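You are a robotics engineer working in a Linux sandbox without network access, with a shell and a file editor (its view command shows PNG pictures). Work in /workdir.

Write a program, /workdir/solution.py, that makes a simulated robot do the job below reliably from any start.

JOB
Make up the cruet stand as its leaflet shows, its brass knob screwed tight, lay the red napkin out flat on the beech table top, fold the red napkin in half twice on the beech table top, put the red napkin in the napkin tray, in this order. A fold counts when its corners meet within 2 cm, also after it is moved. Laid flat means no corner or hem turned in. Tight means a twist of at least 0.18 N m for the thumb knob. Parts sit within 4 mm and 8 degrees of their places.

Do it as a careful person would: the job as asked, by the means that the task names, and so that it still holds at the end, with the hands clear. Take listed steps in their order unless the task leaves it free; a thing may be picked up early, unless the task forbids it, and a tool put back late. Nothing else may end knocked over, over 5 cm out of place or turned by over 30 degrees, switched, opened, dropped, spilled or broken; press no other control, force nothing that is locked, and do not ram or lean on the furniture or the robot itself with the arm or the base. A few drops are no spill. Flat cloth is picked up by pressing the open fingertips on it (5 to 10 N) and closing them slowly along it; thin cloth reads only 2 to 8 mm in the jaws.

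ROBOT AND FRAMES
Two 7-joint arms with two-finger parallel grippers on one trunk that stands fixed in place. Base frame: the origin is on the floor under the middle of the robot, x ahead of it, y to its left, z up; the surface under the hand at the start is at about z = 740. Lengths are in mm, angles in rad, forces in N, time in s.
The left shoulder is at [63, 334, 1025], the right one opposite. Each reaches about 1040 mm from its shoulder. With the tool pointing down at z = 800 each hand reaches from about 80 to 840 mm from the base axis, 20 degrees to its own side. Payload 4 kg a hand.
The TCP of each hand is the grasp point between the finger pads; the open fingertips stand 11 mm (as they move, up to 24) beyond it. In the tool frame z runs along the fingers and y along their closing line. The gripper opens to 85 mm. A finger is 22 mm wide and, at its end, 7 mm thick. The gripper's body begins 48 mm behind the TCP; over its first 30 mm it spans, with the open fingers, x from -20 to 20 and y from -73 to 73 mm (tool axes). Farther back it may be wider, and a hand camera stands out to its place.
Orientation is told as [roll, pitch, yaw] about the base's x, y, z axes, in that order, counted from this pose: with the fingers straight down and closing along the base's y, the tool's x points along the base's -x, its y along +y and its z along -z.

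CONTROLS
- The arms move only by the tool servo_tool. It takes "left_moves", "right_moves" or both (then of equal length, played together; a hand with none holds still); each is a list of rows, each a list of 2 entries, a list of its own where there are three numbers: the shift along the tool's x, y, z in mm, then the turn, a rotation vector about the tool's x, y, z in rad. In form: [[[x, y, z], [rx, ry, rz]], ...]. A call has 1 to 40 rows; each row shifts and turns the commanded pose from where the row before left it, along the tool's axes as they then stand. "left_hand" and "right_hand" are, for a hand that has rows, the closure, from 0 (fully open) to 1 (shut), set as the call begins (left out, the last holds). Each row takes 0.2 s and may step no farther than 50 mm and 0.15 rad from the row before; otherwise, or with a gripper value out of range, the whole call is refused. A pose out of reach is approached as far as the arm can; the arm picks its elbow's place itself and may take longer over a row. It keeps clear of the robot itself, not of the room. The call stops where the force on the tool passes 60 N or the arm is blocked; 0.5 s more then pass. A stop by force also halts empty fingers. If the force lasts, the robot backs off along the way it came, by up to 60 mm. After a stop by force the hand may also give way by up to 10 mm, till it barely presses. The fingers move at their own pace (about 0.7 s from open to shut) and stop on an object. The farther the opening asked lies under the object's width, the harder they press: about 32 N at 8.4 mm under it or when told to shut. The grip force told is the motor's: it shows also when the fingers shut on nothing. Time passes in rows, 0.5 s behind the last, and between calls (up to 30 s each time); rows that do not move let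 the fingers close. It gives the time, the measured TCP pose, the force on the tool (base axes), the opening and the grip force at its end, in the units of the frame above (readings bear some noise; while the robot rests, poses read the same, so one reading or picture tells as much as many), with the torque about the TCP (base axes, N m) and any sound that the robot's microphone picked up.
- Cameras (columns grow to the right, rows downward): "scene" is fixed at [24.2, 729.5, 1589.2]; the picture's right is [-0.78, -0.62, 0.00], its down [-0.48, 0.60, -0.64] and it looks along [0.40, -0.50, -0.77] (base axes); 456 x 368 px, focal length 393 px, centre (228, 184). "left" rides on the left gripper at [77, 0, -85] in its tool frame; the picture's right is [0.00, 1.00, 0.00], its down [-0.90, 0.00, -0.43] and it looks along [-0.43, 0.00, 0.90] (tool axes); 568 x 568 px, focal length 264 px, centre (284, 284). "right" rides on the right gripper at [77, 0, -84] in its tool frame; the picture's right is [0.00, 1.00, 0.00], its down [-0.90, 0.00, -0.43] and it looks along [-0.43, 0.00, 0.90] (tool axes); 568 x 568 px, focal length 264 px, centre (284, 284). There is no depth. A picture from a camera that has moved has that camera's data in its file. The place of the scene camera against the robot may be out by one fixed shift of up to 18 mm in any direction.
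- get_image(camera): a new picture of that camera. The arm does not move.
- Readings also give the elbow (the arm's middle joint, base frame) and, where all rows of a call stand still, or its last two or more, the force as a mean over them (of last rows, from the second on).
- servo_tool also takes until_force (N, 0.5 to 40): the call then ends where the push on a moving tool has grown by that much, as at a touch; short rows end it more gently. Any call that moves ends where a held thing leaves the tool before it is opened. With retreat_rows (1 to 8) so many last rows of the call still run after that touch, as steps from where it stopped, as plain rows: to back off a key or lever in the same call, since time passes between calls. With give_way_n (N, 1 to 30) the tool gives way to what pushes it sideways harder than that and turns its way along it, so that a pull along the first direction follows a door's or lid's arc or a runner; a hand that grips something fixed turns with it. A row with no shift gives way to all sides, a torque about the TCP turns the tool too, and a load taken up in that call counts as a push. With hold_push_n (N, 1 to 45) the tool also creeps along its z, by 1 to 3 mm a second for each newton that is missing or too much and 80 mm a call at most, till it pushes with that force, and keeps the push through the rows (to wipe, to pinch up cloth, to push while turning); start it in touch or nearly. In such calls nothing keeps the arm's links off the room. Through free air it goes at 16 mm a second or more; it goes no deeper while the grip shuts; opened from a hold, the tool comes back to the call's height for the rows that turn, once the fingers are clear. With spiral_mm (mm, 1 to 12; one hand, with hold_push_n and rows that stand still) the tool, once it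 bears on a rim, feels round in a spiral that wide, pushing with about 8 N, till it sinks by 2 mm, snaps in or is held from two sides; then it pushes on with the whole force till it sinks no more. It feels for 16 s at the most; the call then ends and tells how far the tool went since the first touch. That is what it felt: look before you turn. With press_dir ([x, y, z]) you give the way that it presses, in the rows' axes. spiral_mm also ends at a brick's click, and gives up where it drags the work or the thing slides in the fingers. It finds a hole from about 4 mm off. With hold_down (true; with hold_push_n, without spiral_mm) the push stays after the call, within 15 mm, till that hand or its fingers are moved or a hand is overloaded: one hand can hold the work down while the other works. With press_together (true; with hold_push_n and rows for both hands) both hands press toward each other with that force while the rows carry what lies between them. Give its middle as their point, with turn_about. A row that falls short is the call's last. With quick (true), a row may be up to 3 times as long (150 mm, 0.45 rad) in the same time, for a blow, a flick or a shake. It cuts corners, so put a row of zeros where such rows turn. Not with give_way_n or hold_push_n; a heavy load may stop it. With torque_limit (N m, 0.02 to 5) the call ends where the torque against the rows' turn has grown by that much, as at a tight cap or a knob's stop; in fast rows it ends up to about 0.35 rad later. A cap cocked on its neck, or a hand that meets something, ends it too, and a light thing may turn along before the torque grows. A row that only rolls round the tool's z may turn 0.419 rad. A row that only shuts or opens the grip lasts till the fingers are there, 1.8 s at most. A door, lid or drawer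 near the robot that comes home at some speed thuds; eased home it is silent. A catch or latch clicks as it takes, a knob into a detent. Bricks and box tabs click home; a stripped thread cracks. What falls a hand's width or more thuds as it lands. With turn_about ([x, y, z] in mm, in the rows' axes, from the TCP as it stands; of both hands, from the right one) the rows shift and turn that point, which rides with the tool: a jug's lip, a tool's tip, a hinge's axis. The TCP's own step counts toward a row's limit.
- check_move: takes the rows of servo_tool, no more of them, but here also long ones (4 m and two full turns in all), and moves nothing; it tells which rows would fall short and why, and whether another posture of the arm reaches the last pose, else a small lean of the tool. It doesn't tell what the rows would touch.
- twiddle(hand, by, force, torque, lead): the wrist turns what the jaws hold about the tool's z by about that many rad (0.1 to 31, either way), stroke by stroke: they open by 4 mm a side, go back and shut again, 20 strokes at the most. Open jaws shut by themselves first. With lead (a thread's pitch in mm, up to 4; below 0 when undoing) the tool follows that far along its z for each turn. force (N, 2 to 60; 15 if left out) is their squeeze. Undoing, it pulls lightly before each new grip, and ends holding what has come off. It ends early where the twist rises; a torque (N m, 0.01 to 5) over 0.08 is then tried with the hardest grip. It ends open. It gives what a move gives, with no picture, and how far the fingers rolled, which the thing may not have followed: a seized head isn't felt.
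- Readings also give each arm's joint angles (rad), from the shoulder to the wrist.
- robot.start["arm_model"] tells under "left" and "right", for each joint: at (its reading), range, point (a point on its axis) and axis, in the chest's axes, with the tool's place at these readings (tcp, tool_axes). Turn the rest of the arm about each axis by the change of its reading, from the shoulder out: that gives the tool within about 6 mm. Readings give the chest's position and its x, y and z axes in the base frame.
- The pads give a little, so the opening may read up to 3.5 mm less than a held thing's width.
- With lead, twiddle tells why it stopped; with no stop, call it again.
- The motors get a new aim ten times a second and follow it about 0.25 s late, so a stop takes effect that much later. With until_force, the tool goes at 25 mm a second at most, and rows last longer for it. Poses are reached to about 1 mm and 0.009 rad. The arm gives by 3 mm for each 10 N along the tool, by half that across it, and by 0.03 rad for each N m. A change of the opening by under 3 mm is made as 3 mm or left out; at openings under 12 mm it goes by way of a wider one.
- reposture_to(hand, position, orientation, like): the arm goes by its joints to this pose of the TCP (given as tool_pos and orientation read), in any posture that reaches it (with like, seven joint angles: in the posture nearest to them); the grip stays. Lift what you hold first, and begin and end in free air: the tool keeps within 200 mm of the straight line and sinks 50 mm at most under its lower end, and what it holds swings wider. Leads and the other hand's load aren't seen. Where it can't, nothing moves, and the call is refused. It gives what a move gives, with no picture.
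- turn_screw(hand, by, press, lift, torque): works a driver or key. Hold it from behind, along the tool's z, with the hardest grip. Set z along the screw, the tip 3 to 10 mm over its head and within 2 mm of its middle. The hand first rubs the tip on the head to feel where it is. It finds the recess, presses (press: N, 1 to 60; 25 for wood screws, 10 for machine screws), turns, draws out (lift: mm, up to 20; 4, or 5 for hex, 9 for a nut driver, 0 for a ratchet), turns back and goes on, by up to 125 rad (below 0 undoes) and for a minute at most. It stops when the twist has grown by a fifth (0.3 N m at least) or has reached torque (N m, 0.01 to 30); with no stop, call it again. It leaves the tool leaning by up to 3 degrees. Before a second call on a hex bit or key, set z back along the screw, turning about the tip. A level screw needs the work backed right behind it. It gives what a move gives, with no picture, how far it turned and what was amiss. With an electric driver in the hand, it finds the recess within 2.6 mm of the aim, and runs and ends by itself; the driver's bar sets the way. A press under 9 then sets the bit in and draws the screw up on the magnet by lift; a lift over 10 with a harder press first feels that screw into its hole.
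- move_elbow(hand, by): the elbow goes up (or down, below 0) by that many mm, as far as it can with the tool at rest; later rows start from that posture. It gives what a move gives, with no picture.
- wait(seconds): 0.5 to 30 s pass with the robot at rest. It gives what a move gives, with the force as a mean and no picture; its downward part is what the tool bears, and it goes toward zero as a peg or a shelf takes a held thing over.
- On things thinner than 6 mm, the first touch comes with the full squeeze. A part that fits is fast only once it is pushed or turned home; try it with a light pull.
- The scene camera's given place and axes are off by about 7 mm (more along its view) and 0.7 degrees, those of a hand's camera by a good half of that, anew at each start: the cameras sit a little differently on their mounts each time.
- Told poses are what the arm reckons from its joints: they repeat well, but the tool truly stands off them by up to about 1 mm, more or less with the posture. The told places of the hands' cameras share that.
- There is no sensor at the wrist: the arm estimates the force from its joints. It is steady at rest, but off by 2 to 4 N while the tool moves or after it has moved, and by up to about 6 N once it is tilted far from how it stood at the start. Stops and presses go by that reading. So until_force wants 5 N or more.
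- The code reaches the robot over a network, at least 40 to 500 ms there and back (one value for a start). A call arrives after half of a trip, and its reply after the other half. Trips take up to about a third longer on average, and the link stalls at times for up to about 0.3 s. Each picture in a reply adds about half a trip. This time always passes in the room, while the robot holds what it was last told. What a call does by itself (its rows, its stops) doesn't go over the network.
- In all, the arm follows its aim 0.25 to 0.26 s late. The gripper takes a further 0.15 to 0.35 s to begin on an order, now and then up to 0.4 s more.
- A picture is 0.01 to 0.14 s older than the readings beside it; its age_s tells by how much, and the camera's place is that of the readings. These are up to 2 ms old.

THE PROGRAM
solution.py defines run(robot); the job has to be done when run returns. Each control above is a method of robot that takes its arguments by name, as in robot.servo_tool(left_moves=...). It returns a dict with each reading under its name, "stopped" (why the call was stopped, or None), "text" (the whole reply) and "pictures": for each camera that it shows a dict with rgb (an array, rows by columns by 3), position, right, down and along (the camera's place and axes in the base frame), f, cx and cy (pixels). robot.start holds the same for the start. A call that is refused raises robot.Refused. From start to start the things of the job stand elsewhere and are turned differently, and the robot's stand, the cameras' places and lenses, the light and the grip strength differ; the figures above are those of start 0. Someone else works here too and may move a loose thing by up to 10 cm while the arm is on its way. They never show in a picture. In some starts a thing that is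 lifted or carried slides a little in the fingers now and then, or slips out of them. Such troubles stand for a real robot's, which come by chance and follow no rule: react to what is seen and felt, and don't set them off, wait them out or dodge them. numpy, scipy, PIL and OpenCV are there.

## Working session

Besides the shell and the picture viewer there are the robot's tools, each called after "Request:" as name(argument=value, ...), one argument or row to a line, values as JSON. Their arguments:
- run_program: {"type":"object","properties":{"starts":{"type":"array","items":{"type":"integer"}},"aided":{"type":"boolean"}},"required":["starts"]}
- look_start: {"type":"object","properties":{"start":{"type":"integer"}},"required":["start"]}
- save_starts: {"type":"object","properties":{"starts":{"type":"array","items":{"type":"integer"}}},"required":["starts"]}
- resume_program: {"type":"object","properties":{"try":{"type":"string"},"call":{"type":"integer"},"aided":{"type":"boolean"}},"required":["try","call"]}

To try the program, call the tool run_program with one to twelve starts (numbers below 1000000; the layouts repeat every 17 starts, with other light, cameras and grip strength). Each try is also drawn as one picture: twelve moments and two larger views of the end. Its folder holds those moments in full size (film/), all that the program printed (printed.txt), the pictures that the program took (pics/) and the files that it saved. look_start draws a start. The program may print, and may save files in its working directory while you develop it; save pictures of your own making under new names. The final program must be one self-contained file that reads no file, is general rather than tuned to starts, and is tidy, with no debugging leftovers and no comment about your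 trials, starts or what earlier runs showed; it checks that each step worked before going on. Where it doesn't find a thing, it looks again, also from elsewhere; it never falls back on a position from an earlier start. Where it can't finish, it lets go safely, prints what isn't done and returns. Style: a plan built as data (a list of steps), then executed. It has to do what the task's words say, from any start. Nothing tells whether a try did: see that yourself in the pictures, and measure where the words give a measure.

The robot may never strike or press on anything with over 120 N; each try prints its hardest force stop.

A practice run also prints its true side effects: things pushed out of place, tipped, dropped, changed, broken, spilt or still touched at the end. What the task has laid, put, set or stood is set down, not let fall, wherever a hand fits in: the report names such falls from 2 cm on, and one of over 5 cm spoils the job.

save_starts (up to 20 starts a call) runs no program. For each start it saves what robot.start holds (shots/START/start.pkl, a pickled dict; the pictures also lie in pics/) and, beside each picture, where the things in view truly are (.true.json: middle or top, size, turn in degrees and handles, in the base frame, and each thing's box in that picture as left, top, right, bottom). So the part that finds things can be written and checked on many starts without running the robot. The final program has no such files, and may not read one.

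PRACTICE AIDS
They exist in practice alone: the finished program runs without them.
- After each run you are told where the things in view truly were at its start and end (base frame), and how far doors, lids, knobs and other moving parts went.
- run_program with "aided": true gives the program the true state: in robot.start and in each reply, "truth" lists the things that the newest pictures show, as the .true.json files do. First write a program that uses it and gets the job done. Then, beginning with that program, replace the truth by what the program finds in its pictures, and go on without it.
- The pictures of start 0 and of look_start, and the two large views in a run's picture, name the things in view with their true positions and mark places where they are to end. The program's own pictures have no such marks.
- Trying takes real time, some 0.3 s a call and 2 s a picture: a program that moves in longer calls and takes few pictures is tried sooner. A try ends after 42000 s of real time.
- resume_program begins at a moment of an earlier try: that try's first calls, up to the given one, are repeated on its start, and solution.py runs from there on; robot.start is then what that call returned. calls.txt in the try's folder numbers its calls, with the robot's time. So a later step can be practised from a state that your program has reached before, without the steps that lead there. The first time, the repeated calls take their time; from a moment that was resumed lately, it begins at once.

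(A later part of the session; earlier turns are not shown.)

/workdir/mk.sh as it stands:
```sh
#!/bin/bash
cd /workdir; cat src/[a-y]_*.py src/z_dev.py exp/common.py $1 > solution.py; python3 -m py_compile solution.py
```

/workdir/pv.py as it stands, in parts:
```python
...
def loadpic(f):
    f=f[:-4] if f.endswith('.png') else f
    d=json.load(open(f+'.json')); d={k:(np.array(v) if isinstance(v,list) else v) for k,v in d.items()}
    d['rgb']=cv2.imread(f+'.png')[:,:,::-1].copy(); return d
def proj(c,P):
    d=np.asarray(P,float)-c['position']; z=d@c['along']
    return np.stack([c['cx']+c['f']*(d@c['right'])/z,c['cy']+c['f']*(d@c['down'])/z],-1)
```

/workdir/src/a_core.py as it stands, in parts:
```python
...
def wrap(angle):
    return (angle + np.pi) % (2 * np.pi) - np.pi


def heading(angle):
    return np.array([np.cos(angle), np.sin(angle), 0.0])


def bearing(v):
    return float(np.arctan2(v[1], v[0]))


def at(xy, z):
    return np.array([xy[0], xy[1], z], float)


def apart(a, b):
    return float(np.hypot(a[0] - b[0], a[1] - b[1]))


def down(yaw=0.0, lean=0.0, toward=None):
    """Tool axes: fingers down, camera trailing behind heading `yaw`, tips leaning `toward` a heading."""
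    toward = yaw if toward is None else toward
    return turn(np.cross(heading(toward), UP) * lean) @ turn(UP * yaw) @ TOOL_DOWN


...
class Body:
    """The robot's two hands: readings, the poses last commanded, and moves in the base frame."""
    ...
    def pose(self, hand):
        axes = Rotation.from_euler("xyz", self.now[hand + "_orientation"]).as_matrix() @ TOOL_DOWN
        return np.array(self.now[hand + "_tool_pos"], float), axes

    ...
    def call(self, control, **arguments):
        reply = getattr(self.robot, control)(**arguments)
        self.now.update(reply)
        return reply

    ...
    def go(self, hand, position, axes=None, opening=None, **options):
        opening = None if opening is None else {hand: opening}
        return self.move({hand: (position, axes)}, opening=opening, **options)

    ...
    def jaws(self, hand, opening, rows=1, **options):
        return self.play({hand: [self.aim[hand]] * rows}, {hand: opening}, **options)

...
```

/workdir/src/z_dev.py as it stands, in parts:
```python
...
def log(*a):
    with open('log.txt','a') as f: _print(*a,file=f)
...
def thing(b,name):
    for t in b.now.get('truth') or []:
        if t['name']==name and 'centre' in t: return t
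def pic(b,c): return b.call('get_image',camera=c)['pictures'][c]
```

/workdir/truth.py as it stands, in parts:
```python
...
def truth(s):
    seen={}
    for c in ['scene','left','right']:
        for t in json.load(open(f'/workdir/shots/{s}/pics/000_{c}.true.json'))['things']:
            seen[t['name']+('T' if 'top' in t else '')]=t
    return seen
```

```bash
cd /workdir && cat exp/common.py && cat exp/e10.py && cat m.py pv.py truth.py mont.py && ls runs
```

```text
def tab(b):
    for t in b.robot.start.get('truth') or []:
        if t['name']=='beech table top': return np.array(t['top'])
def corners(b): return np.array(thing(b,'red napkin')['own_corners'])
def lean_for(b,h,p,yaw,lim=0.96):
    d=bearing(np.array(p)-b.arms[h].shoulder)
    for l in np.arange(0,0.9,0.05):
        R=down(yaw,l,d)
        if b.arms[h].stretch(np.array(p,float),R)<lim: break
    return R
def best_yaw(b,h,p,yaws):
    return min(yaws,key=lambda y: abs(wrap(b.foresee(h,[(p,down(y))])[0][6])))
def pinch(b,h,xy,yaw,z=740,op=40):
    yaw=best_yaw(b,h,at(xy,z+80),[yaw,yaw+np.pi])
    R=lean_for(b,h,at(xy,z+80),yaw)
    tipp=at(xy,z)
    b.go(h,tipp-R[:,2]*90,R,opening=op,unwind=True)
    b.go(h,tipp-R[:,2]*35,R)
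    b.go(h,tipp-R[:,2]*10,until_force=6)
    b.jaws(h,0,rows=3,hold_push_n=6)
    return yaw
def top_view(b,h,c,z=1030):
    o='left' if h=='right' else 'right'
    p=np.array([min(c[0],560),c[1],z]); b.go(h,p,lean_for(b,h,p,0),opening=85,unwind=True); return pic(b,h)
def park(b,h):
    s=1 if h=='left' else -1
    b.go(h,[400,s*380,1080],down(0),unwind=True)
def two_lay(b,ctr,yl,yr,S=285,sep=230):
    # hands hold an edge; lay toward +x
    x0=ctr[0]-S/2
    def both(x,z,sep,lean=0,**k):
        return b.move({'left':([x,ctr[1]+sep/2,z],down(yl,lean,0)),'right':([x,ctr[1]-sep/2,z],down(yr,lean,0))},**k)
    both(x0+40,1090,sep-40,step=30)
    both(x0+40,1090,sep+90,step=10,until_force=5)
    s=b.pose('left')[0][1]-b.pose('right')[0][1]; log('sep',s); pic(b,'left')
    s-=8
    both(x0,740+S+30,s,step=25)
    both(x0+S*0.15,740+S*0.85,s,step=20)
    both(x0+S*0.6,740+S*0.4,s,step=20)
    both(x0+S-5,772,s,step=20)
    b.play({h:[b.aim[h]] for h in HANDS},{h:40 for h in HANDS})
    b.move({h:(b.aim[h][0]+[15,0,80],None) for h in HANDS})
def near(b,h,y):
    y0=bearing(-b.aim[h][1][:,0]); return y if abs(wrap(y-y0))<np.pi/2 else y+np.pi
def pinch2(b,pts,yaw,op=40,z=740,F=6):
    Y={h:best_yaw(b,h,at(p,z+80),[yaw,yaw+np.pi]) for h,p in pts.items()}
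    R={h:lean_for(b,h,at(p,z+80),Y[h]) for h,p in pts.items()}
    for h,p in pts.items():
        b.go(h,at(p,z)-R[h][:,2]*120,R[h],opening=op,unwind=True)
    for h,p in pts.items():
        b.go(h,at(p,z)-R[h][:,2]*35); b.go(h,at(p,z)-R[h][:,2]*10,until_force=6); b.jaws(h,0,rows=3,hold_push_n=F)
    return Y
def lay2(b,ctr,Y,S=285):
    x0=ctr[0]-S/2
    def both(x,z,sep,lean=0,**k):
        return b.move({'left':([x,ctr[1]+sep/2,z],down(Y['left'],lean,0)),'right':([x,ctr[1]-sep/2,z],down(Y['right'],lean,0))},**k)
    sep=apart(b.aim['left'][0],b.aim['right'][0])
    b.move({h:(b.aim[h][0]+[0,0,130],None) for h in HANDS},step=25)
    both(x0+40,1070,sep-15,step=30)
    both(x0+40,1070,sep+90,step=10,until_force=5)
    s=b.pose('left')[0][1]-b.pose('right')[0][1]; log('sep',s); pic(b,'left')
    s-=16
    both(x0-40,740+S+35,s,step=25)
    both(x0+S*0.15,740+S*0.8,s,step=20)
    both(x0+S*0.6,740+S*0.3,s,step=20)
    both(x0+S-40,780,s,step=20)
    both(x0+S-15,768,s,step=10)
    b.play({h:[b.aim[h]] for h in HANDS},{h:45 for h in HANDS})
    b.move({h:(b.aim[h][0]+[0,0,80],None) for h in HANDS})
def lay3(b,ctr,Y,S=300,endlean=0.6):
    x0=ctr[0]-S/2
    def both(x,z,sep,lean=0,**k):
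        R={h:down(Y[h],lean,np.pi) for h in HANDS}
        return b.move({h:(np.array([x,ctr[1]+s*sep/2,z])-R[h][:,2]*24,R[h]) for h,s in zip(HANDS,(1,-1))},**k)
    sep=apart(b.aim['left'][0],b.aim['right'][0])
    b.move({h:(b.aim[h][0]+[0,0,40],None) for h in HANDS},step=20); pic(b,'left'); pic(b,'right')
    b.move({h:(b.aim[h][0]+[0,0,100],None) for h in HANDS},step=25)
    both(x0+40,1070,sep-15,step=30)
    both(x0+40,1070,sep+90,step=10,until_force=5)
    s=b.pose('left')[0][1]-b.pose('right')[0][1]; log('sep',s); pic(b,'left')
    s-=12
    both(x0-60,740+S+20,s,step=25)
    both(x0+60,740+S*0.8,s,step=20)
    both(x0+S*0.65,740+S*0.3,s,step=20)
    both(x0+S-50,765,s,endlean,step=20)
    both(x0+S-12,750,s,endlean,step=10)
    b.play({h:[b.aim[h]] for h in HANDS},{h:16 for h in HANDS})
    b.move({h:(b.aim[h][0]+[30,0,25],None) for h in HANDS},step=10)
    b.move({h:(b.aim[h][0]+[-30,0,80],None) for h in HANDS})
def lay4(b,ctr,Y,S=300):
    x0=ctr[0]+S/2
    def both(x,z,sep,lean=0,**k):
        R={h:down(Y[h],lean,0) for h in HANDS}
        return b.move({h:(np.array([x,ctr[1]+s*sep/2,z])-R[h][:,2]*24,R[h]) for h,s in zip(HANDS,(1,-1))},**k)
    sep=apart(b.aim['left'][0],b.aim['right'][0])
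    b.move({h:(b.aim[h][0]+[0,0,140],None) for h in HANDS},step=25)
    both(x0-40,1060,sep-15,0.5,step=30)
    both(x0-40,1060,sep+90,0.5,step=10,until_force=5)
    s=b.pose('left')[0][1]-b.pose('right')[0][1]; log('sep',s); pic(b,'left')
    s-=12
    both(x0+40,740+S+10,s,0.6,step=25)
    both(x0-80,740+S*0.75,s,0.3,step=20)
    both(x0-S*0.7,740+S*0.25,s,step=20)
    both(x0-S+50,758,s,step=20)
    both(x0-S+12,745,s,step=10)
    b.play({h:[b.aim[h]] for h in HANDS},{h:40 for h in HANDS})
    b.move({h:(b.aim[h][0]+[0,0,80],None) for h in HANDS})
def lay5(b,ctr,Y,S=300):
    x0=ctr[0]-S/2
    def both(x,z,sep,lean=0,**k):
        R={h:down(Y[h],lean,0) for h in HANDS}
        return b.move({h:(np.array([x,ctr[1]+s*sep/2,z])-R[h][:,2]*24,R[h]) for h,s in zip(HANDS,(1,-1))},**k)
    sep=apart(b.aim['left'][0],b.aim['right'][0])
    b.move({h:(b.aim[h][0]+[0,0,20],None) for h in HANDS},step=25)
    both(x0+150,980,sep-8,step=30)
    both(x0,1080,sep-8,step=30); pic(b,'scene')
    both(x0,1080,sep+90,step=10,until_force=5)
    s=b.pose('left')[0][1]-b.pose('right')[0][1]; log('sep',s); pic(b,'scene')
    s-=12
    both(x0-90,740+S+15,s,step=25); pic(b,'scene')
    both(x0+40,740+S*0.8,s,step=20); pic(b,'scene')
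    both(x0+S*0.6,740+S*0.25,s,step=20); pic(b,'scene')
    both(x0+S-60,755,s,step=20)
    both(x0+S-12,745,s,step=10)
    b.play({h:[b.aim[h]] for h in HANDS},{h:40 for h in HANDS})
    b.move({h:(b.aim[h][0]+[0,0,80],None) for h in HANDS})
def touch(b,h,p,R,op):
    z=at(p,741.5)-R[:,2]*tip_reach(op)+UP*11*abs(R[2,0])
    b.go(h,z+UP*8,R); 
    for i in range(3):
        if b.go(h,z-UP*10,R,until_force=6) and b.pose(h)[0][2]<z[2]+3: break
def pinch3(b,pts,R,op=46,F=6):
    for h,p in pts.items(): b.go(h,at(p,850),R[h],opening=op,unwind=True)
    for h,p in pts.items():
        touch(b,h,p,R[h],op); b.jaws(h,0,rows=3,hold_push_n=F)
def closeup(b,h,p,z=900,yaw=0):
    b.go(h,at(p,z),lean_for(b,h,at(p,z),yaw),opening=85,unwind=True); pic(b,h)
def run(robot):
    b=Body(robot); pic(b,'right'); C=corners(b)
    b.go('right',[450,-150,1000])
    e=unit(at(C[1]-C[2],0)); n=np.array([1.,0,0])
    ov={'left':6,'right':11}
    pts={'left':C[1]-e*26+n*(ov['left']-11),'right':C[2]+e*26+n*(ov['right']-11)}
    R={h:down(np.pi) for h in HANDS}
    pinch3(b,pts,R)
    end={'left':C[0]-e*40-n*(-11+ov['left'])*0,'right':C[3]+e*40}
    st={h:b.aim[h][0].copy() for h in HANDS}
    def P(h,t):
        s=(1-np.cos(np.pi*t))/2
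        return at(st[h]+(at(end[h],0)-at(st[h],0))*s, 768+110*np.sin(np.pi*t)+4*t)
    b.play({h:[(P(h,t),R[h]) for t in np.linspace(0,.5,13)[1:]] for h in HANDS}); pic(b,'left'); pic(b,'right')
    b.play({h:[(P(h,t),R[h]) for t in np.linspace(.5,1,13)[1:]] for h in HANDS}); pic(b,'left'); pic(b,'right')
    b.play({h:[b.aim[h]] for h in HANDS},{h:40 for h in HANDS})
    b.move({h:(b.aim[h][0]+[0,0,80],None) for h in HANDS})
    park(b,'left'); closeup(b,'right',[590,100],940)
#!/usr/bin/env python3
# m.py out cols scale [rot] files...
import sys,cv2,numpy as np
out,cols,sc=sys.argv[1],int(sys.argv[2]),float(sys.argv[3]); fs=sys.argv[4:]; rot=False
if fs[0]=='rot': rot=True; fs=fs[1:]
ims=[]
for f in fs:
    crop=None
    if '@' in f: f,c=f.split('@'); crop=[int(x) for x in c.split(',')]
    im=cv2.imread(f)
    if crop: im=im[crop[1]:crop[3],crop[0]:crop[2]]
    if rot: im=im[::-1,::-1].copy()
    im=cv2.resize(im,None,fx=sc,fy=sc,interpolation=cv2.INTER_CUBIC if sc>1 else cv2.INTER_AREA)
    cv2.putText(im,f.split('/')[-1][:-4][:22],(3,14),0,.45,(0,255,255),1)
    ims.append(im)
H=max(i.shape[0] for i in ims);W=max(i.shape[1] for i in ims)
ims=[cv2.copyMakeBorder(i,0,H-i.shape[0],0,W-i.shape[1],0) for i in ims]
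while len(ims)%cols: ims.append(ims[0]*0)
cv2.imwrite(out,np.vstack([np.hstack(ims[i:i+cols]) for i in range(0,len(ims),cols)]))
import json,cv2,numpy as np
def loadpic(f):
    f=f[:-4] if f.endswith('.png') else f
    d=json.load(open(f+'.json')); d={k:(np.array(v) if isinstance(v,list) else v) for k,v in d.items()}
    d['rgb']=cv2.imread(f+'.png')[:,:,::-1].copy(); return d
def proj(c,P):
    d=np.asarray(P,float)-c['position']; z=d@c['along']
    return np.stack([c['cx']+c['f']*(d@c['right'])/z,c['cy']+c['f']*(d@c['down'])/z],-1)
import json
def truth(s):
    seen={}
    for c in ['scene','left','right']:
        for t in json.load(open(f'/workdir/shots/{s}/pics/000_{c}.true.json'))['things']:
            seen[t['name']+('T' if 'top' in t else '')]=t
    return seen
import pickle,sys,numpy as np,cv2
from PIL import Image
def load(s): return pickle.load(open(f'/workdir/shots/{s}/start.pkl','rb'))
if __name__=='__main__':
  for cam in ['scene','left','right']:
    for g,rng in enumerate([range(0,6),range(6,12),range(12,17)]):
        ims=[]
        for s in rng:
            im=np.ascontiguousarray(load(s)['pictures'][cam]['rgb']).copy()
            cv2.putText(im,str(s),(5,25),0,0.9,(255,255,0),2); ims.append(im)
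        while len(ims)<6: ims.append(ims[0]*0)
        Image.fromarray(np.vstack([np.hstack(ims[:3]),np.hstack(ims[3:])])).save(f'v/{cam}_{g}.png')
002_start0
003_start0
004_start0
005_start0
006_start0
006_start12
006_start15
007_start0
007_start13
007_start9
008_start0
009_start0
010_start0
011_start0
012_start0
013_start0
014_start0
```

View /workdir/start0/pics/000_scene.png

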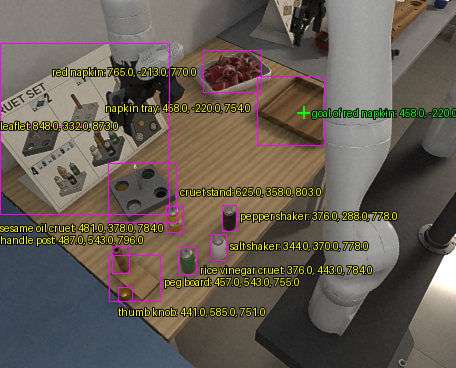

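View /workdir/start0/pics/000_left.png

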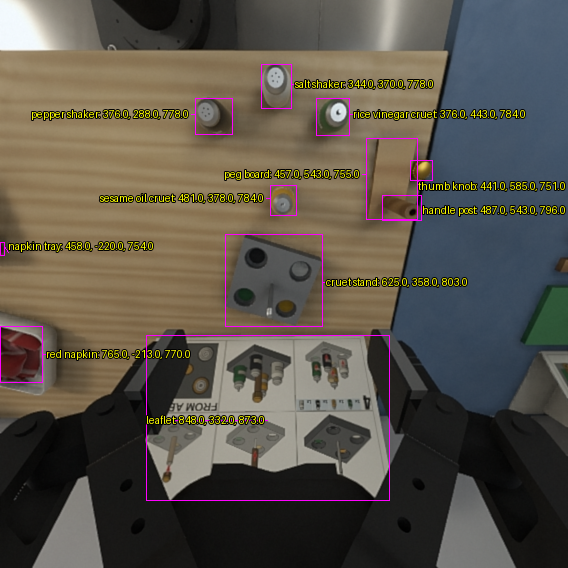

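```bash
cd /workdir && python3 -c "
from truth import *
import pprint
pprint.pprint(truth(0),width=200,compact=True)
"; cat exp/e1.py | head -60; ls exp runs/014_start0
```

```text
{'beech table topT': {'name': 'beech table top', 'size': [970.0, 680.0], 'top': [648.0, 100.0, 740.0], 'yaw': -90.0},
 'cruet stand': {'box': [490, 274, 568, 362], 'centre': [625.0, 358.0, 803.0], 'foot_top_z': [740.0, 866.0], 'name': 'cruet stand', 'size': [136.0, 136.0, 126.0], 'tilt': 0, 'yaw': -108.0},
 'handle post': {'centre': [487.0, 543.0, 796.0], 'foot_top_z': [752.0, 840.0], 'name': 'handle post', 'size': [20.0, 20.0, 88.0], 'tilt': 0, 'yaw': -90.0},
 'leaflet': {'box': [386, 370, 568, 568], 'centre': [848.0, 332.0, 873.0], 'foot_top_z': [740.0, 1005.0], 'name': 'leaflet', 'size': [420.0, 193.0, 265.0], 'tilt': 0, 'yaw': -89.0},
 'napkin tray': {'box': [114, 137, 295, 299], 'centre': [458.0, -220.0, 754.0], 'foot_top_z': [740.0, 768.0], 'name': 'napkin tray', 'size': [236.0, 236.0, 28.0], 'tilt': 0, 'yaw': -90.0},
 'napkin trayT': {'name': 'napkin tray', 'size': [222.0, 222.0], 'top': [458.0, -220.0, 745.0], 'yaw': -90.0},
 'peg board': {'centre': [457.0, 543.0, 755.0], 'foot_top_z': [740.0, 770.0], 'name': 'peg board', 'size': [55.0, 115.0, 30.0], 'tilt': 0, 'yaw': -90.0},
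 'pepper shaker': {'box': [555, 155, 568, 181], 'centre': [376.0, 288.0, 778.0], 'foot_top_z': [740.0, 816.0], 'name': 'pepper shaker', 'size': [36.0, 36.0, 76.0], 'tilt': 0, 'yaw': 62.0},
 'red napkin': {'box': [176, 344, 301, 421],
                'centre': [765.0, -213.0, 770.0],
                'corners': [[862.0, -172.0, 757.0], [734.0, -90.0, 763.0], [663.0, -251.0, 756.0], [801.0, -341.0, 757.0]],
                'lies_open': 0.32,
                'name': 'red napkin',
                'own_corners': [[749.0, -84.0, 759.0], [663.0, -251.0, 756.0], [801.0, -341.0, 757.0], [862.0, -172.0, 757.0]],
                'top_z': 801.0},
 'rice vinegar cruet': {'centre': [376.0, 443.0, 784.0], 'foot_top_z': [740.0, 828.0], 'name': 'rice vinegar cruet', 'size': [36.0, 36.0, 88.0], 'tilt': 0, 'yaw': -11.0},
 'salt shaker': {'centre': [344.0, 370.0, 778.0], 'foot_top_z': [740.0, 816.0], 'name': 'salt shaker', 'size': [36.0, 36.0, 76.0], 'tilt': 0, 'yaw': -42.0},
 'sesame oil cruet': {'centre': [481.0, 378.0, 784.0], 'foot_top_z': [740.0, 828.0], 'name': 'sesame oil cruet', 'size': [36.0, 36.0, 88.0], 'tilt': 0, 'yaw': -110.0},
 'thumb knob': {'centre': [441.0, 585.0, 751.0], 'foot_top_z': [740.0, 762.0], 'name': 'thumb knob', 'size': [28.0, 28.0, 22.0], 'tilt': 0, 'yaw': -153.0}}
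def run(robot):
    b=Body(robot); n=thing(b,'red napkin'); c=np.array(n['centre']); C=np.array(n['own_corners'])
    yaw=np.radians(-21); g=C[1]+heading(yaw)*24+heading(yaw+np.pi/2)*8
    b.go('right',at(g,830),down(yaw),opening=40)
    pic(b,'right')
    b.go('right',at(g,760),until_force=6)
    pic(b,'right')
    b.jaws('right',0,rows=3,hold_push_n=6)
    pic(b,'right')
    b.go('right',at(g,950),step=30)
    b.move({'right':([500,-30,1230],down(0.8,1.0)),'left':([500,260,1020],down(-np.pi/2,1.2))},step=30,unwind=True)
    b.call('wait',seconds=1)
    pic(b,'left')
    for k in range(1,5):
        b.go('right',[500,-30,1230],down(0.8-k*0.4,1.0)); pic(b,'left')
    b.go('left',[450,350,1100],down(-np.pi/2,0.6))
    b.go('right',[450,100,1160],down(0,0.6))
    b.go('right',[450,-100,950],down(0,0.3),step=20)
    b.go('right',[450,-80,830],down(0,0.3),step=20)
    b.go('left',[480,150,1050],down(-np.pi/2,0.0)); pic(b,'left')
exp:
common.py
e1.py
e10.py
e2.py
e3.py
e4.py
e5.py
e6.py
e7.py
e8.py
e9.py

runs/014_start0:
calls.txt
film
film.png
log.txt
pics
printed.txt
solution.py
```

```bash
cd /workdir && ls runs/00[2345]_start0/pics | head -80; ls v | head -50; head -c 1500 runs/002_start0/solution.py
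```

```text
runs/002_start0/pics:
000_left.json
000_left.png
000_right.json
000_right.png
000_scene.json
000_scene.png
002_left.json
002_left.png
004_left.json
004_left.png
007_left.json
007_left.png
009_left.json
009_left.png
011_left.json
011_left.png
014_left.json
014_left.png
017_right.json
017_right.png

runs/003_start0/pics:
000_left.json
000_left.png
000_right.json
000_right.png
000_scene.json
000_scene.png
011_right.json
011_right.png
015_right.json
015_right.png
016_scene.json
016_scene.png
018_right.json
018_right.png
019_scene.json
019_scene.png
020_left.json
020_left.png
025_right.json
025_right.png

runs/004_start0/pics:
000_left.json
000_left.png
000_right.json
000_right.png
000_scene.json
000_scene.png
009_right.json
009_right.png
012_right.json
012_right.png
014_right.json
014_right.png
019_left.json
019_left.png
021_left.json
021_left.png
023_left.json
023_left.png
026_left.json
026_left.png
028_left.json
028_left.png
031_left.json
031_left.png

runs/005_start0/pics:
000_left.json
000_left.png
000_right.json
000_right.png
000_scene.json
000_scene.png
002_right.json
002_right.png
005_right.json
a.png
b.png
layouts.png
left_0.png
left_1.png
left_2.png
right_0.png
right_1.png
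right_2.png
scene_0.png
scene_1.png
scene_2.png
import numpy as np, time, json, os
from scipy.spatial.transform import Rotation as Rot
R0=np.diag([-1.,1,-1])
def ori(roll=0,pitch=0,yaw=0): return Rot.from_euler('xyz',[roll,pitch,yaw]).as_matrix()@R0
class B:
    def __init__(s,robot): s.r=robot; s.s=dict(robot.start)
    def pose(s,h): return np.array(s.s[h+'_tool_pos']), ori(*s.s[h+'_orientation'])
    def go(s,h,p,R,step=45,**kw):
        p0,Ra=s.pose(h); p=np.array(p,float)
        rv=Rot.from_matrix(Ra.T@R).as_rotvec()
        n=int(max(1,np.ceil(np.linalg.norm(p-p0)/step),np.ceil(np.linalg.norm(rv)/0.14)))
        rows=[];Rc=Ra
        for i in range(n):
            rows.append([(Rc.T@(p-p0)/n).tolist(),(rv/n).tolist()]); Rc=Rc@Rot.from_rotvec(rv/n).as_matrix()
        t=time.time()
        r=s.r.servo_tool(**{h+'_moves':rows},**kw); s.s.update(r)
        print(h,p,n,'->',r[h+'_tool_pos'],r[h+'_orientation'],r['stopped'],r['time_s'],list(r['pictures']),round(time.time()-t,2))
        return r
    def look(s,h,cam,target,yaw=0):
        pass
def run(robot):
    b=B(robot)
    print(os.getcwd(), [k for k in dir(robot) if not k.startswith('_')])
    print(json.dumps(robot.start.get('truth')))
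    r=b.go('left',[640,332,930],ori(0,-0.75,0)); print(r['text'])
    t=time.time(); r=robot.get_image(camera='left'); print(r.keys(), r['text'],time.time()-t)
    b.go('left',[690,230,930],ori(0,-0.75,0)); robot.get_image(camera='left')
    b.go('left',[690,430,930],ori(0,-0.75,0)); robot.get_image(camera='left')
    b.go('left',[6
```

```bash
cd /workdir && python3 m.py v/a.png 3 1.15 rot runs/002_start0/pics/002_left.png@0,0,568,400 runs/002_start0/pics/004_left.png@0,0,568,400 runs/002_start0/pics/007_left.png@0,0,568,400 runs/002_start0/pics/009_left.png@0,0,568,400 runs/002_start0/pics/011_left.png@0,0,568,400 runs/002_start0/pics/014_left.png@0,0,568,400
```

```text
(no output)
```

View /workdir/v/a.png

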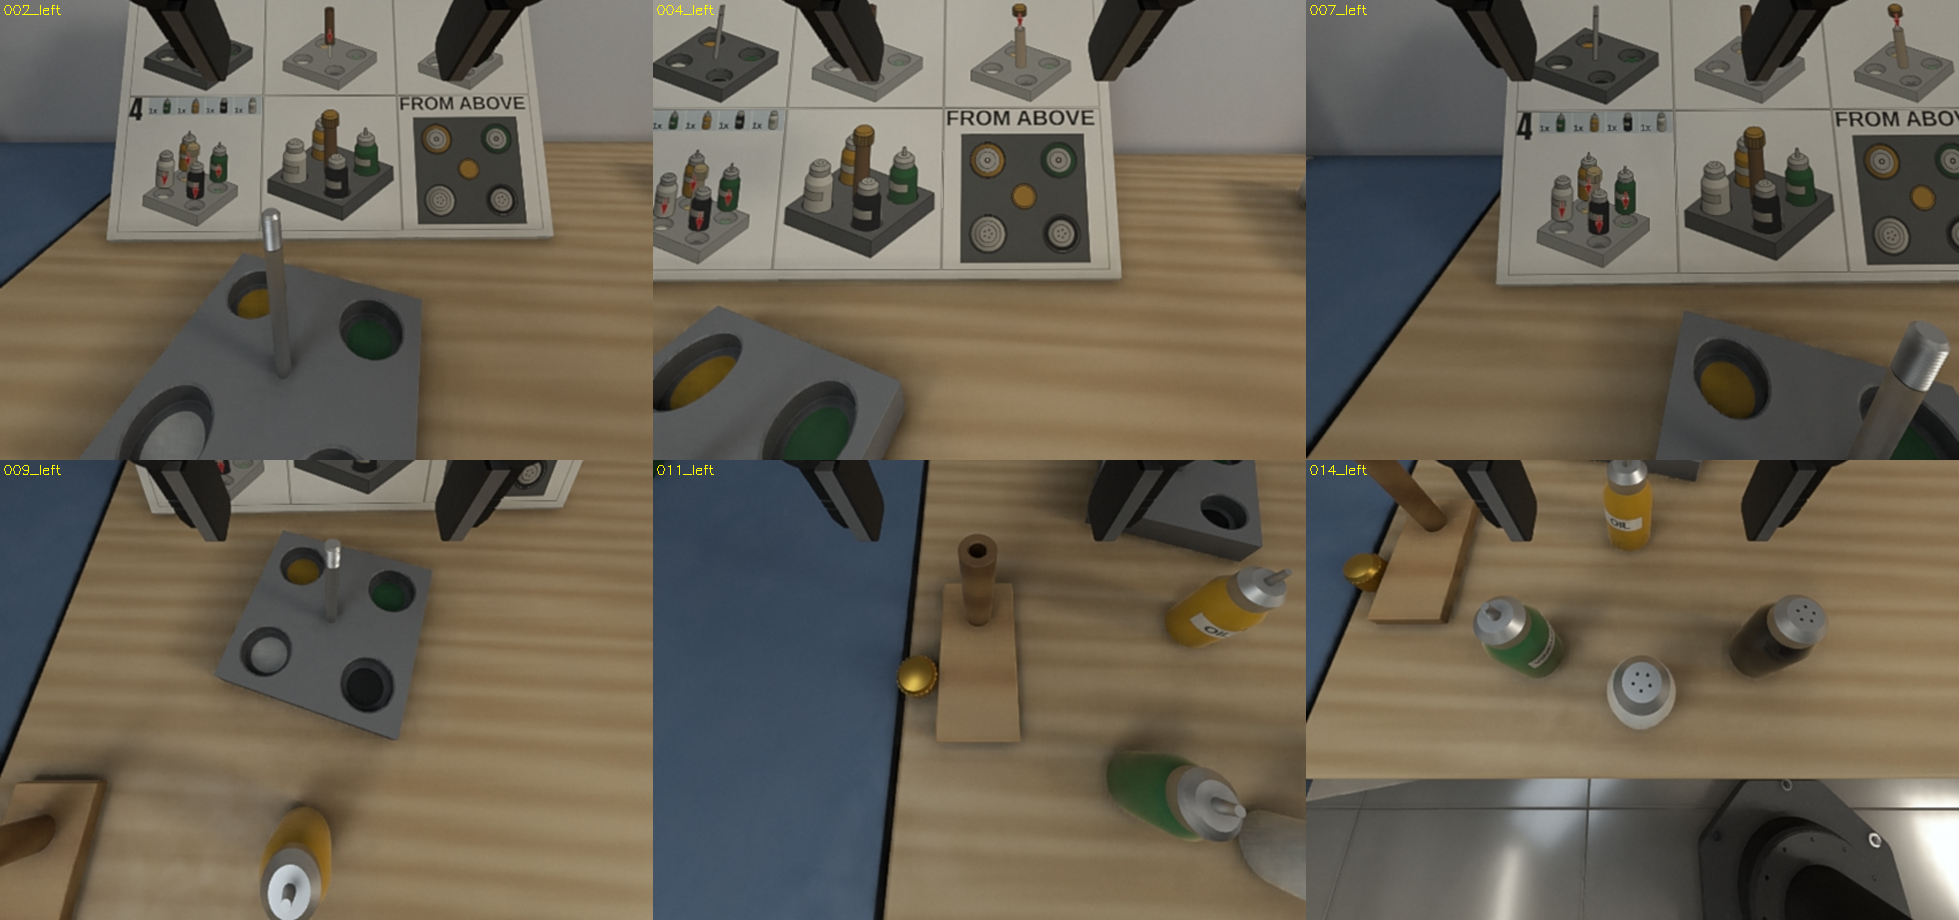

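```bash
cd /workdir && python3 -c "
from truth import *
import numpy as np
N=['cruet stand','peg board','handle post','thumb knob','salt shaker','pepper shaker','sesame oil cruet','rice vinegar cruet']
for s in range(17):
    T=truth(s)
    print(s,T['beech table topT']['top'][:2],*[f\"{n.split()[0][:3]}{[int(x) for x in T[n]['centre']]}y{int(T[n]['yaw'])}\"+(f\"t{T[n]['tilt']}\" if T[n]['tilt'] else '') if n in T else n+'?' for n in N])
    print('    ',[k for k in T if k not in N and k not in('beech table topT','napkin tray','napkin trayT','red napkin','leaflet')])
"
python3 - <<'E'
import sys; sys.path.insert(0,'/workdir')
from pv import *
from scipy.optimize import least_squares
# stand geometry from 009_left
c=loadpic('/workdir/runs/002_start0/pics/009_left'); print({k:v for k,v in c.items() if k!='rgb'})
E
```

```text
0 [648.0, 100.0] cru[625, 358, 803]y-108 peg[457, 543, 755]y-90 han[487, 543, 796]y-90 thu[441, 585, 751]y-153 sal[344, 370, 778]y-42 pep[376, 288, 778]y62 ses[481, 378, 784]y-110 ric[376, 443, 784]y-11
     []
1 [698.0, 50.0] cru[659, 187, 803]y-142 peg[462, 451, 755]y-94 han[492, 449, 796]y-94 thu[589, 456, 751]y153 sal[414, 209, 778]y176 pep[530, 344, 778]y-1 ses[402, 363, 784]y-102 ric[408, 120, 784]y19
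     ['linen basket']
2 [648.0, 100.0] cru[568, 281, 803]y-31 peg[433, 502, 755]y-82 han[463, 506, 796]y-82 thu[425, 579, 751]y-160 sal[351, 174, 778]y-4 pep[368, 572, 778]y-167 ses[409, 251, 784]y179 ric[576, 489, 784]y133
     ['linen basket']
3 [598.0, 100.0] cru[580, 233, 803]y65 peg[416, 402, 755]y-91 han[446, 401, 796]y-91 thu[414, 284, 751]y123 sal[618, 411, 778]y162 pep[351, 205, 778]y147 ses[357, 575, 784]y18 ric[540, 532, 784]y27
     []
4 [598.0, 50.0] cru[565, 253, 803]y-69 peg[389, 492, 755]y-93 han[419, 491, 796]y-93 thu[346, 537, 756]y165t30 sal[400, 207, 778]y45 pep[279, 488, 778]y118 ses[468, 397, 784]y-160 ric[373, 306, 784]y91
     ['linen basket']
5 [648.0, 0.0] cru[660, 368, 803]y120 peg[379, 410, 755]y-94 han[409, 408, 796]y-94 thu[306, 410, 751]y-31 sal[703, 171, 778]y-126 pep[574, 91, 778]y171 ses[377, 173, 784]y-54 ric[369, 282, 784]y-117
     ['linen basket']
6 [648.0, -50.0] cru[614, 238, 803]y-89 peg[385, 355, 755]y-95 han[415, 352, 796]y-95 thu[401, 398, 751]y-5 sal[335, 126, 778]y-148 pep[453, 258, 778]y80 ses[471, 168, 784]y32 ric[530, 38, 784]y-152
     []
7 [698.0, 50.0] cru[691, 426, 803]y-15 peg[451, 479, 755]y-109 han[480, 469, 796]y-109 thu[642, 244, 751]y-66 sal[400, 250, 778]y-143 pep[570, 485, 778]y-13 ses[482, 147, 784]y74 ric[404, 376, 784]y89
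     ['linen basket']
8 [748.0, 0.0] cru[722, 333, 803]y86 peg[546, 416, 755]y-94 han[576, 414, 796]y-94 thu[544, 172, 751]y118 sal[560, 324, 778]y139 pep[465, 137, 778]y-166 ses[462, 338, 784]y166 ric[605, 94, 784]y30
     []
9 [698.0, -50.0] cru[713, 286, 803]y-107 peg[444, 369, 755]y-90 han[474, 369, 796]y-90 thu[389, 411, 756]y-48t32 sal[661, 56, 778]y-145 pep[393, 155, 778]y102 ses[511, 15, 784]y-92 ric[544, 281, 784]y-110
     []
10 [648.0, -50.0] cru[633, 317, 803]y-4 peg[434, 330, 755]y-92 han[464, 329, 796]y-92 thu[353, 390, 751]y-68t180 sal[339, 191, 778]y-53 pep[556, 151, 778]y-170 ses[529, 69, 784]y-12 ric[448, 1, 784]y9
     ['linen basket']
11 [598.0, 0.0] cru[611, 259, 803]y-75 peg[328, 446, 755]y-90 han[358, 446, 796]y-90 thu[450, 394, 751]y-83 sal[397, 312, 778]y-30 pep[563, 85, 778]y154 ses[321, 279, 784]y-99 ric[333, 134, 784]y38
     ['linen basket']
12 [598.0, 0.0] cru[590, 251, 803]y-155 peg[438, 412, 755]y-74 han[467, 420, 796]y-74 thu[335, 191, 751]y137 sal[394, 246, 778]y158 pep[336, 480, 778]y87 ses[319, 317, 784]y26 ric[383, 64, 784]y-24
     ['linen basket']
13 [698.0, 100.0] cru[671, 417, 803]y101 peg[436, 500, 755]y-102 han[466, 494, 796]y-102 thu[404, 589, 751]y107 sal[585, 541, 778]y-48 pep[565, 174, 778]y53 ses[415, 179, 784]y151 ric[404, 423, 784]y0
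     []
14 [698.0, -50.0] cru[667, 110, 803]y-113 peg[509, 383, 755]y-74 han[538, 392, 796]y-74 thu[612, 341, 751]y-60 sal[517, 266, 778]y53 pep[479, 38, 778]y44 ses[444, 277, 784]y-143 ric[600, 284, 784]y17
     ['linen basket']
15 [648.0, 50.0] cru[669, 289, 803]y38 peg[405, 495, 755]y-94 han[435, 493, 796]y-93 thu[355, 541, 751]y91 sal[427, 377, 778]y-131 pep[499, 169, 778]y22 ses[603, 469, 784]y-74 ric[436, 311, 784]y-118
     ['linen basket']
16 [748.0, -100.0] cru[702, 249, 803]y-81 peg[531, 330, 755]y-88 han[561, 331, 796]y-88 thu[634, 85, 751]y-90 sal[431, 137, 778]y-94 pep[549, 237, 778]y-71 ses[449, 38, 784]y39 ric[577, 98, 784]y77
     ['linen basket']
{'position': array([543.1, 358.4, 985.4]), 'right': array([0.0011, 1.    , 0.0035]), 'down': array([ 0.9022, -0.0025,  0.4313]), 'along': array([ 0.4313,  0.0027, -0.9022]), 'f': 264.0, 'cx': 284.0, 'cy': 284.0, 'age_s': 0.072}
```

View /workdir/v/layouts.png

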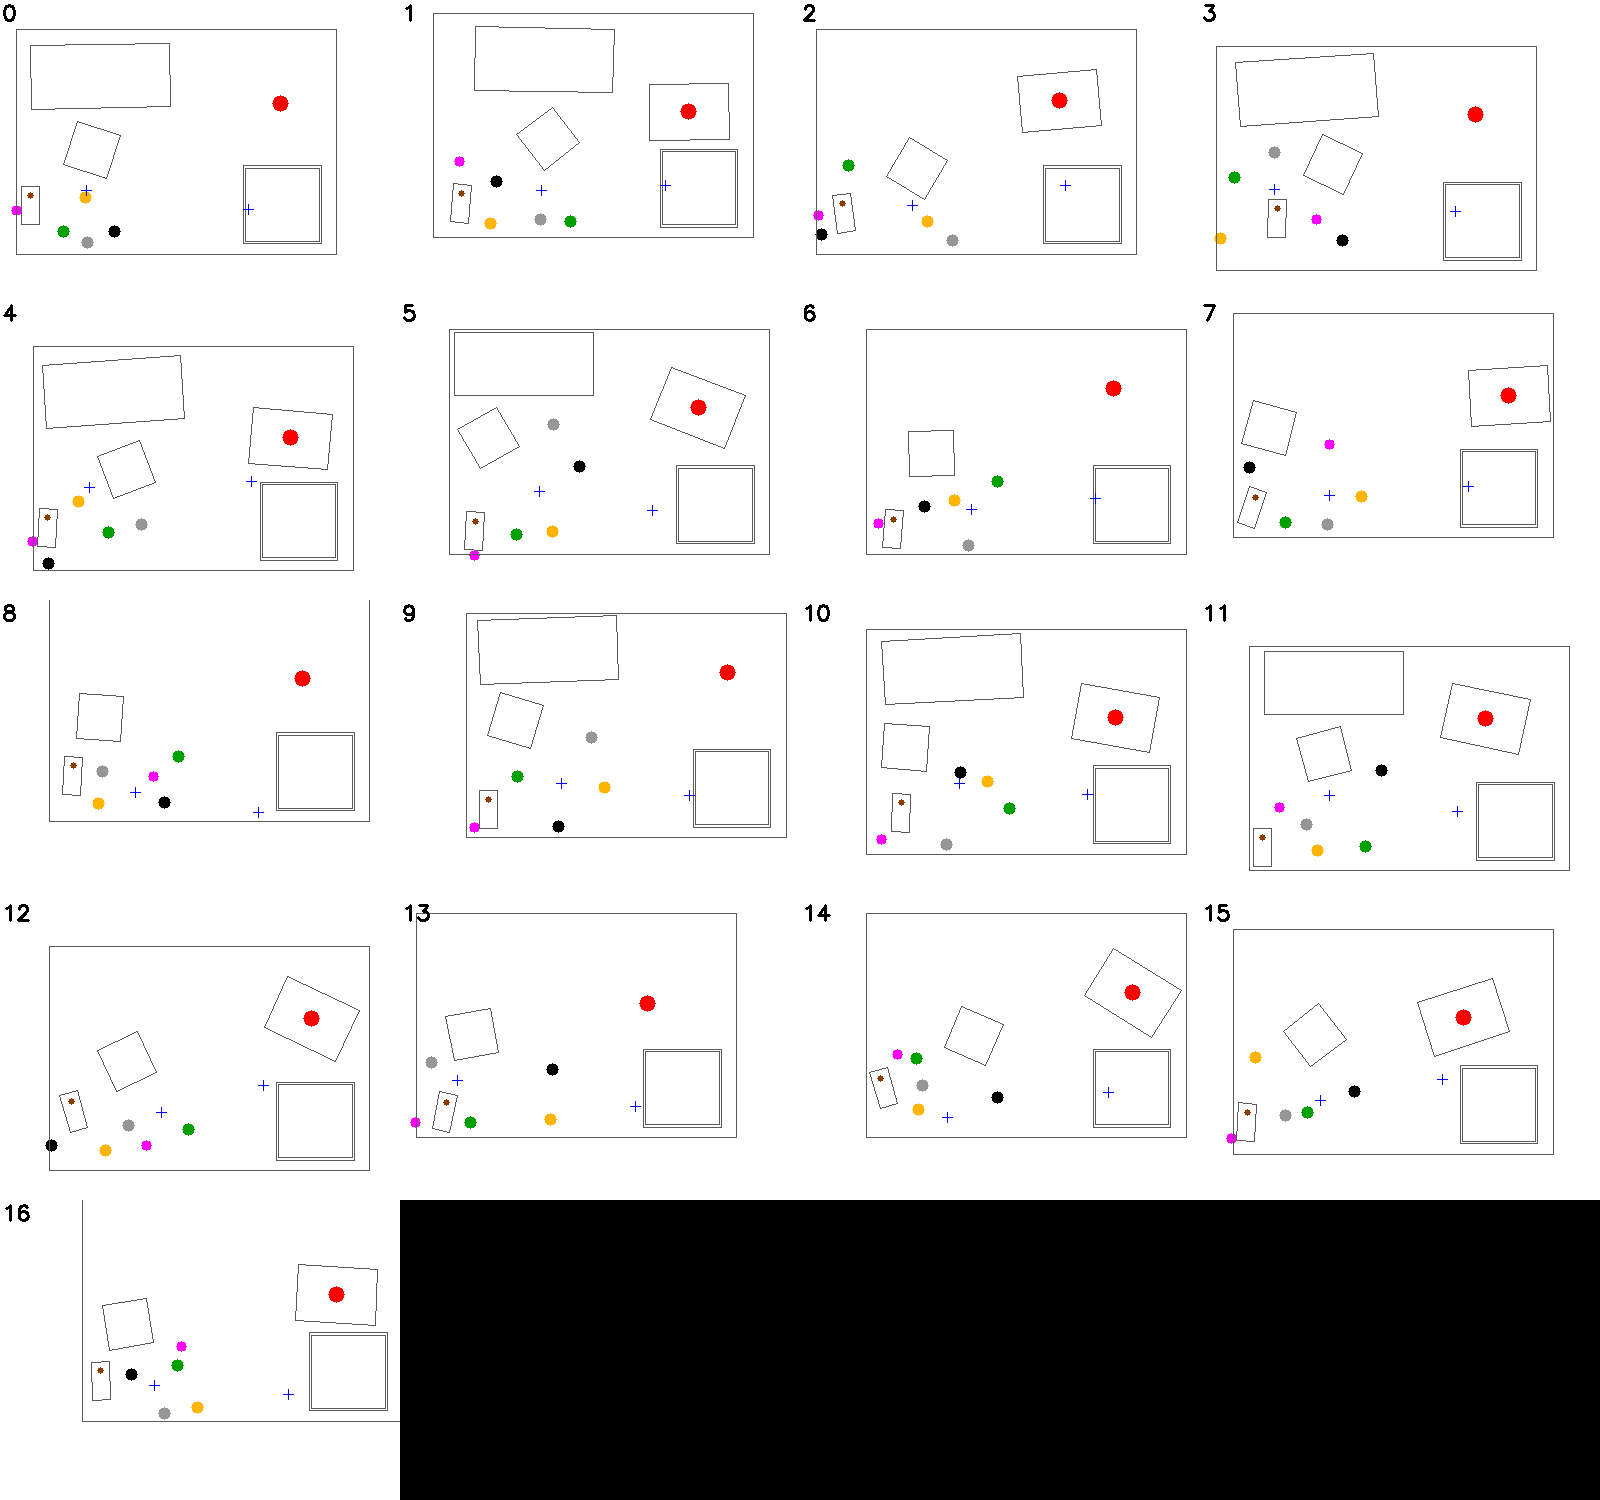

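```bash
cd /workdir && cat > /tmp/o.py <<'E'
import sys; sys.path.insert(0,'/workdir')
from pv import *
c=loadpic('/workdir/runs/002_start0/pics/009_left')
ims=[]
for z in (750,760,766):
    y=np.radians(-108); e1=np.array([np.cos(y),np.sin(y),0]); e2=np.array([-np.sin(y),np.cos(y),0])
    g=np.arange(-80,80,0.25)
    P=np.array([625,358,z])+g[None,:,None]*e1-g[:,None,None]*e2
    uv=proj(c,P).astype(np.float32)
    im=cv2.remap(c['rgb'],uv[...,0]-.5,uv[...,1]-.5,cv2.INTER_CUBIC)[:,:,::-1].copy()
    im=np.clip(im*1.6,0,255).astype(np.uint8)
    for k in range(-80,80,10):
        p=int((k+80)*4); cv2.line(im,(p,0),(p,8),(0,255,255)); cv2.line(im,(0,p),(8,p),(0,255,255))
    cv2.rectangle(im,(48,48),(592,592),(0,0,255))
    ims.append(im)
cv2.imwrite('v/a.png',np.hstack(ims))
E
python3 /tmp/o.py
```

```text
(no output)
```

View /workdir/v/a.png

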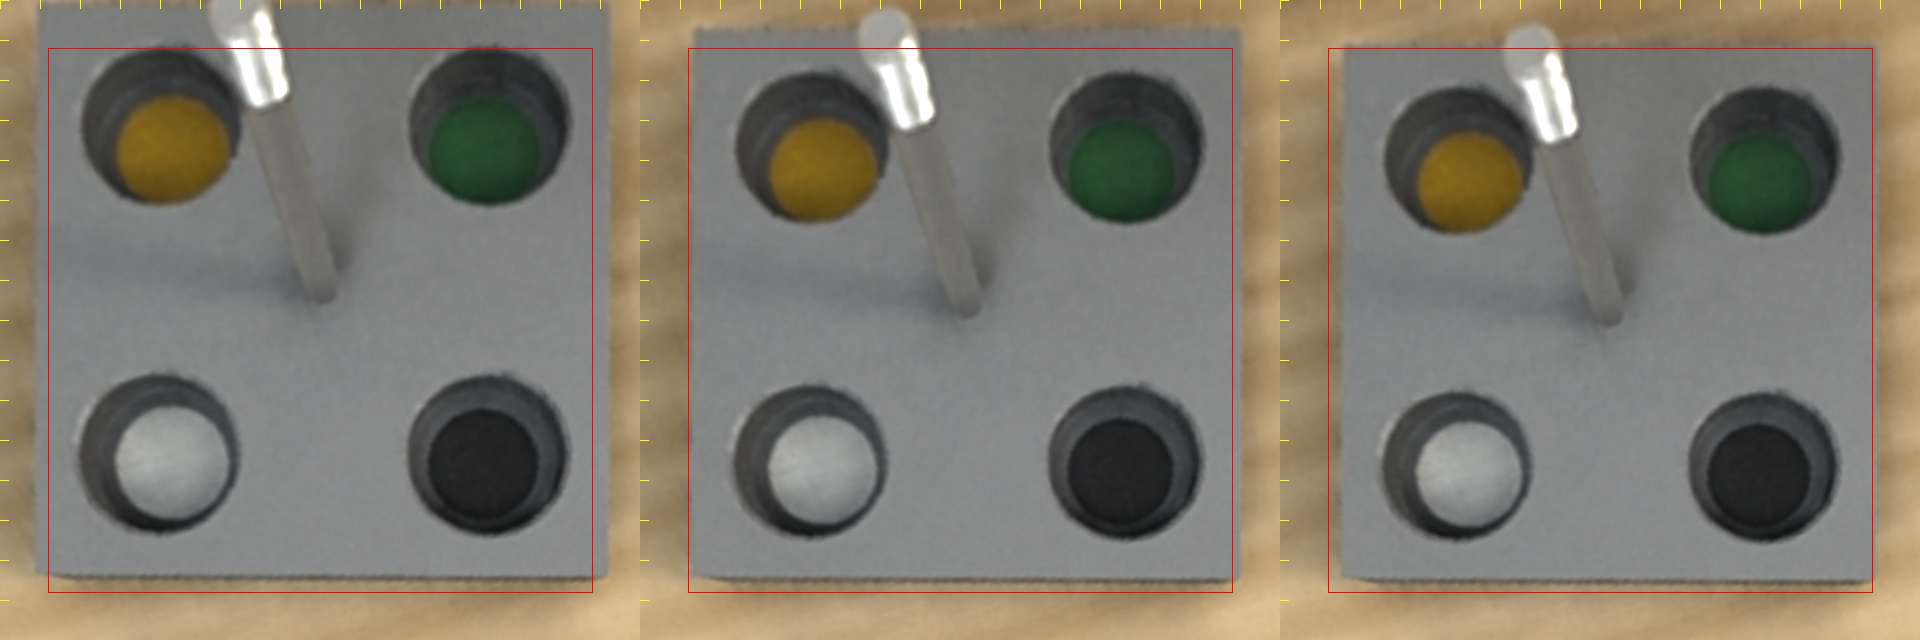

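```bash
cd /workdir
cat > exp/c1.py <<'E'
KN={}
def T(b,name):
    for t in b.now.get('truth') or []:
        if 'centre' in t: KN[t['name']]=t
    return KN.get(name)
def show(b,*names):
    pic(b,'left')
    for n in names:
        t=thing(b,n); log('   TRUTH',n,t and {k:v for k,v in t.items() if k not in('name','box','size')})
PARTS=['handle post','thumb knob','salt shaker','pepper shaker','sesame oil cruet','rice vinegar cruet']
def free_yaw(b,name,p,cands):
    others=[np.array(T(b,n)['centre']) for n in PARTS+['cruet stand'] if n!=name and T(b,n)]
    pb=T(b,'peg board')
    if name=='thumb knob':
        c=np.array(pb['centre']); y=np.radians(pb['yaw'])
        others+=[c+heading(y)*s*10+heading(y+np.pi/2)*t for t in range(-40,41,20) for s in(-1,1)]
    def clear(y):
        return min(min(apart(o,p+heading(y+np.pi/2)*s) for s in (-60,-45,-30,30,45,60)) for o in others)
    return max(cands,key=lambda y:min(clear(y),60)-abs(wrap(y))*2)
def run(robot):
    b=Body(robot); h='left'; T(b,'x')
    b.go(h,[480,330,1090],down(0),unwind=True); pic(b,h); T(b,'x')
    st=T(b,'cruet stand'); S=np.array(st['centre']); sy=np.radians(st['yaw'])
    b.go(h,at(S,930),down(0),unwind=True); pic(b,h)
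    cands=np.radians(np.arange(-180,180,15))
    # post
    p=np.array(T(b,'handle post')['centre']); y=free_yaw(b,'handle post',p,cands)
    b.go(h,at(p,910),down(y),unwind=True); show(b,'handle post'); p=np.array(T(b,'handle post')['centre'])
    b.go(h,at(p,826),opening=45); b.jaws(h,0); show(b,'handle post')
    b.go(h,at(p,856),step=10); b.go(h,at(p,960)); show(b,'handle post')
    b.go(h,at(S,960),down(0),unwind=True); show(b,'handle post')
    b.go(h,at(S,944)); b.go(h,at(S,920),until_force=5); show(b,'handle post')
    b.go(h,at(S,830),until_force=8); show(b,'handle post')
    b.jaws(h,45); b.go(h,at(S,930),opening=85); show(b,'handle post','cruet stand')
    # knob
    p=np.array(T(b,'thumb knob')['centre']); y=free_yaw(b,'thumb knob',p,cands)
    b.go(h,at(p,900),down(y),unwind=True);b.go(h,at(p,860)); show(b,'thumb knob'); p=np.array(T(b,'thumb knob')['centre'])
    b.go(h,at(p,800),opening=44); b.go(h,at(p,766),step=15); b.jaws(h,0); show(b,'thumb knob')
    b.go(h,at(p,910)); show(b,'thumb knob')
    b.go(h,at(S,910),down(0),unwind=True); show(b,'thumb knob')
    b.go(h,at(S,897)); b.go(h,at(S,870),until_force=5); show(b,'thumb knob')
    for i in range(3):
        r=b.call('twiddle',hand=h,by=31,lead=1.5,torque=0.3); log(r['text'][:900]); b.aim[h]=b.pose(h); show(b,'thumb knob','cruet stand')
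        if i==0: continue
    b.go(h,at(S,930),opening=85); show(b,'thumb knob')
    for name,w in zip(PARTS[2:],[(-1,-1),(1,-1),(-1,1),(1,1)]):
        p=np.array(T(b,name)['centre']); y=free_yaw(b,name,p,cands)
        b.go(h,at(p,930),down(y),unwind=True); b.go(h,at(p,900)); show(b,name); p=np.array(T(b,name)['centre'])
        b.go(h,at(p,860),opening=58); b.go(h,at(p,800),step=20); b.jaws(h,0); show(b,name)
        b.go(h,at(p,950)); 
        W=S+39*(w[0]*heading(sy)+w[1]*heading(sy+np.pi/2)); y=bearing(S-W)
        b.go(h,at(W,950),down(y),unwind=True); show(b,name)
        b.go(h,at(W,828)); show(b,name); b.go(h,at(W,790),until_force=6); show(b,name)
        b.jaws(h,50); b.go(h,at(W,930)); b.jaws(h,85); show(b,name)
    b.go(h,at(S,980),down(0),unwind=True); show(b,'cruet stand',*PARTS)
E
./mk.sh exp/c1.py
```

```text
(no output)
```

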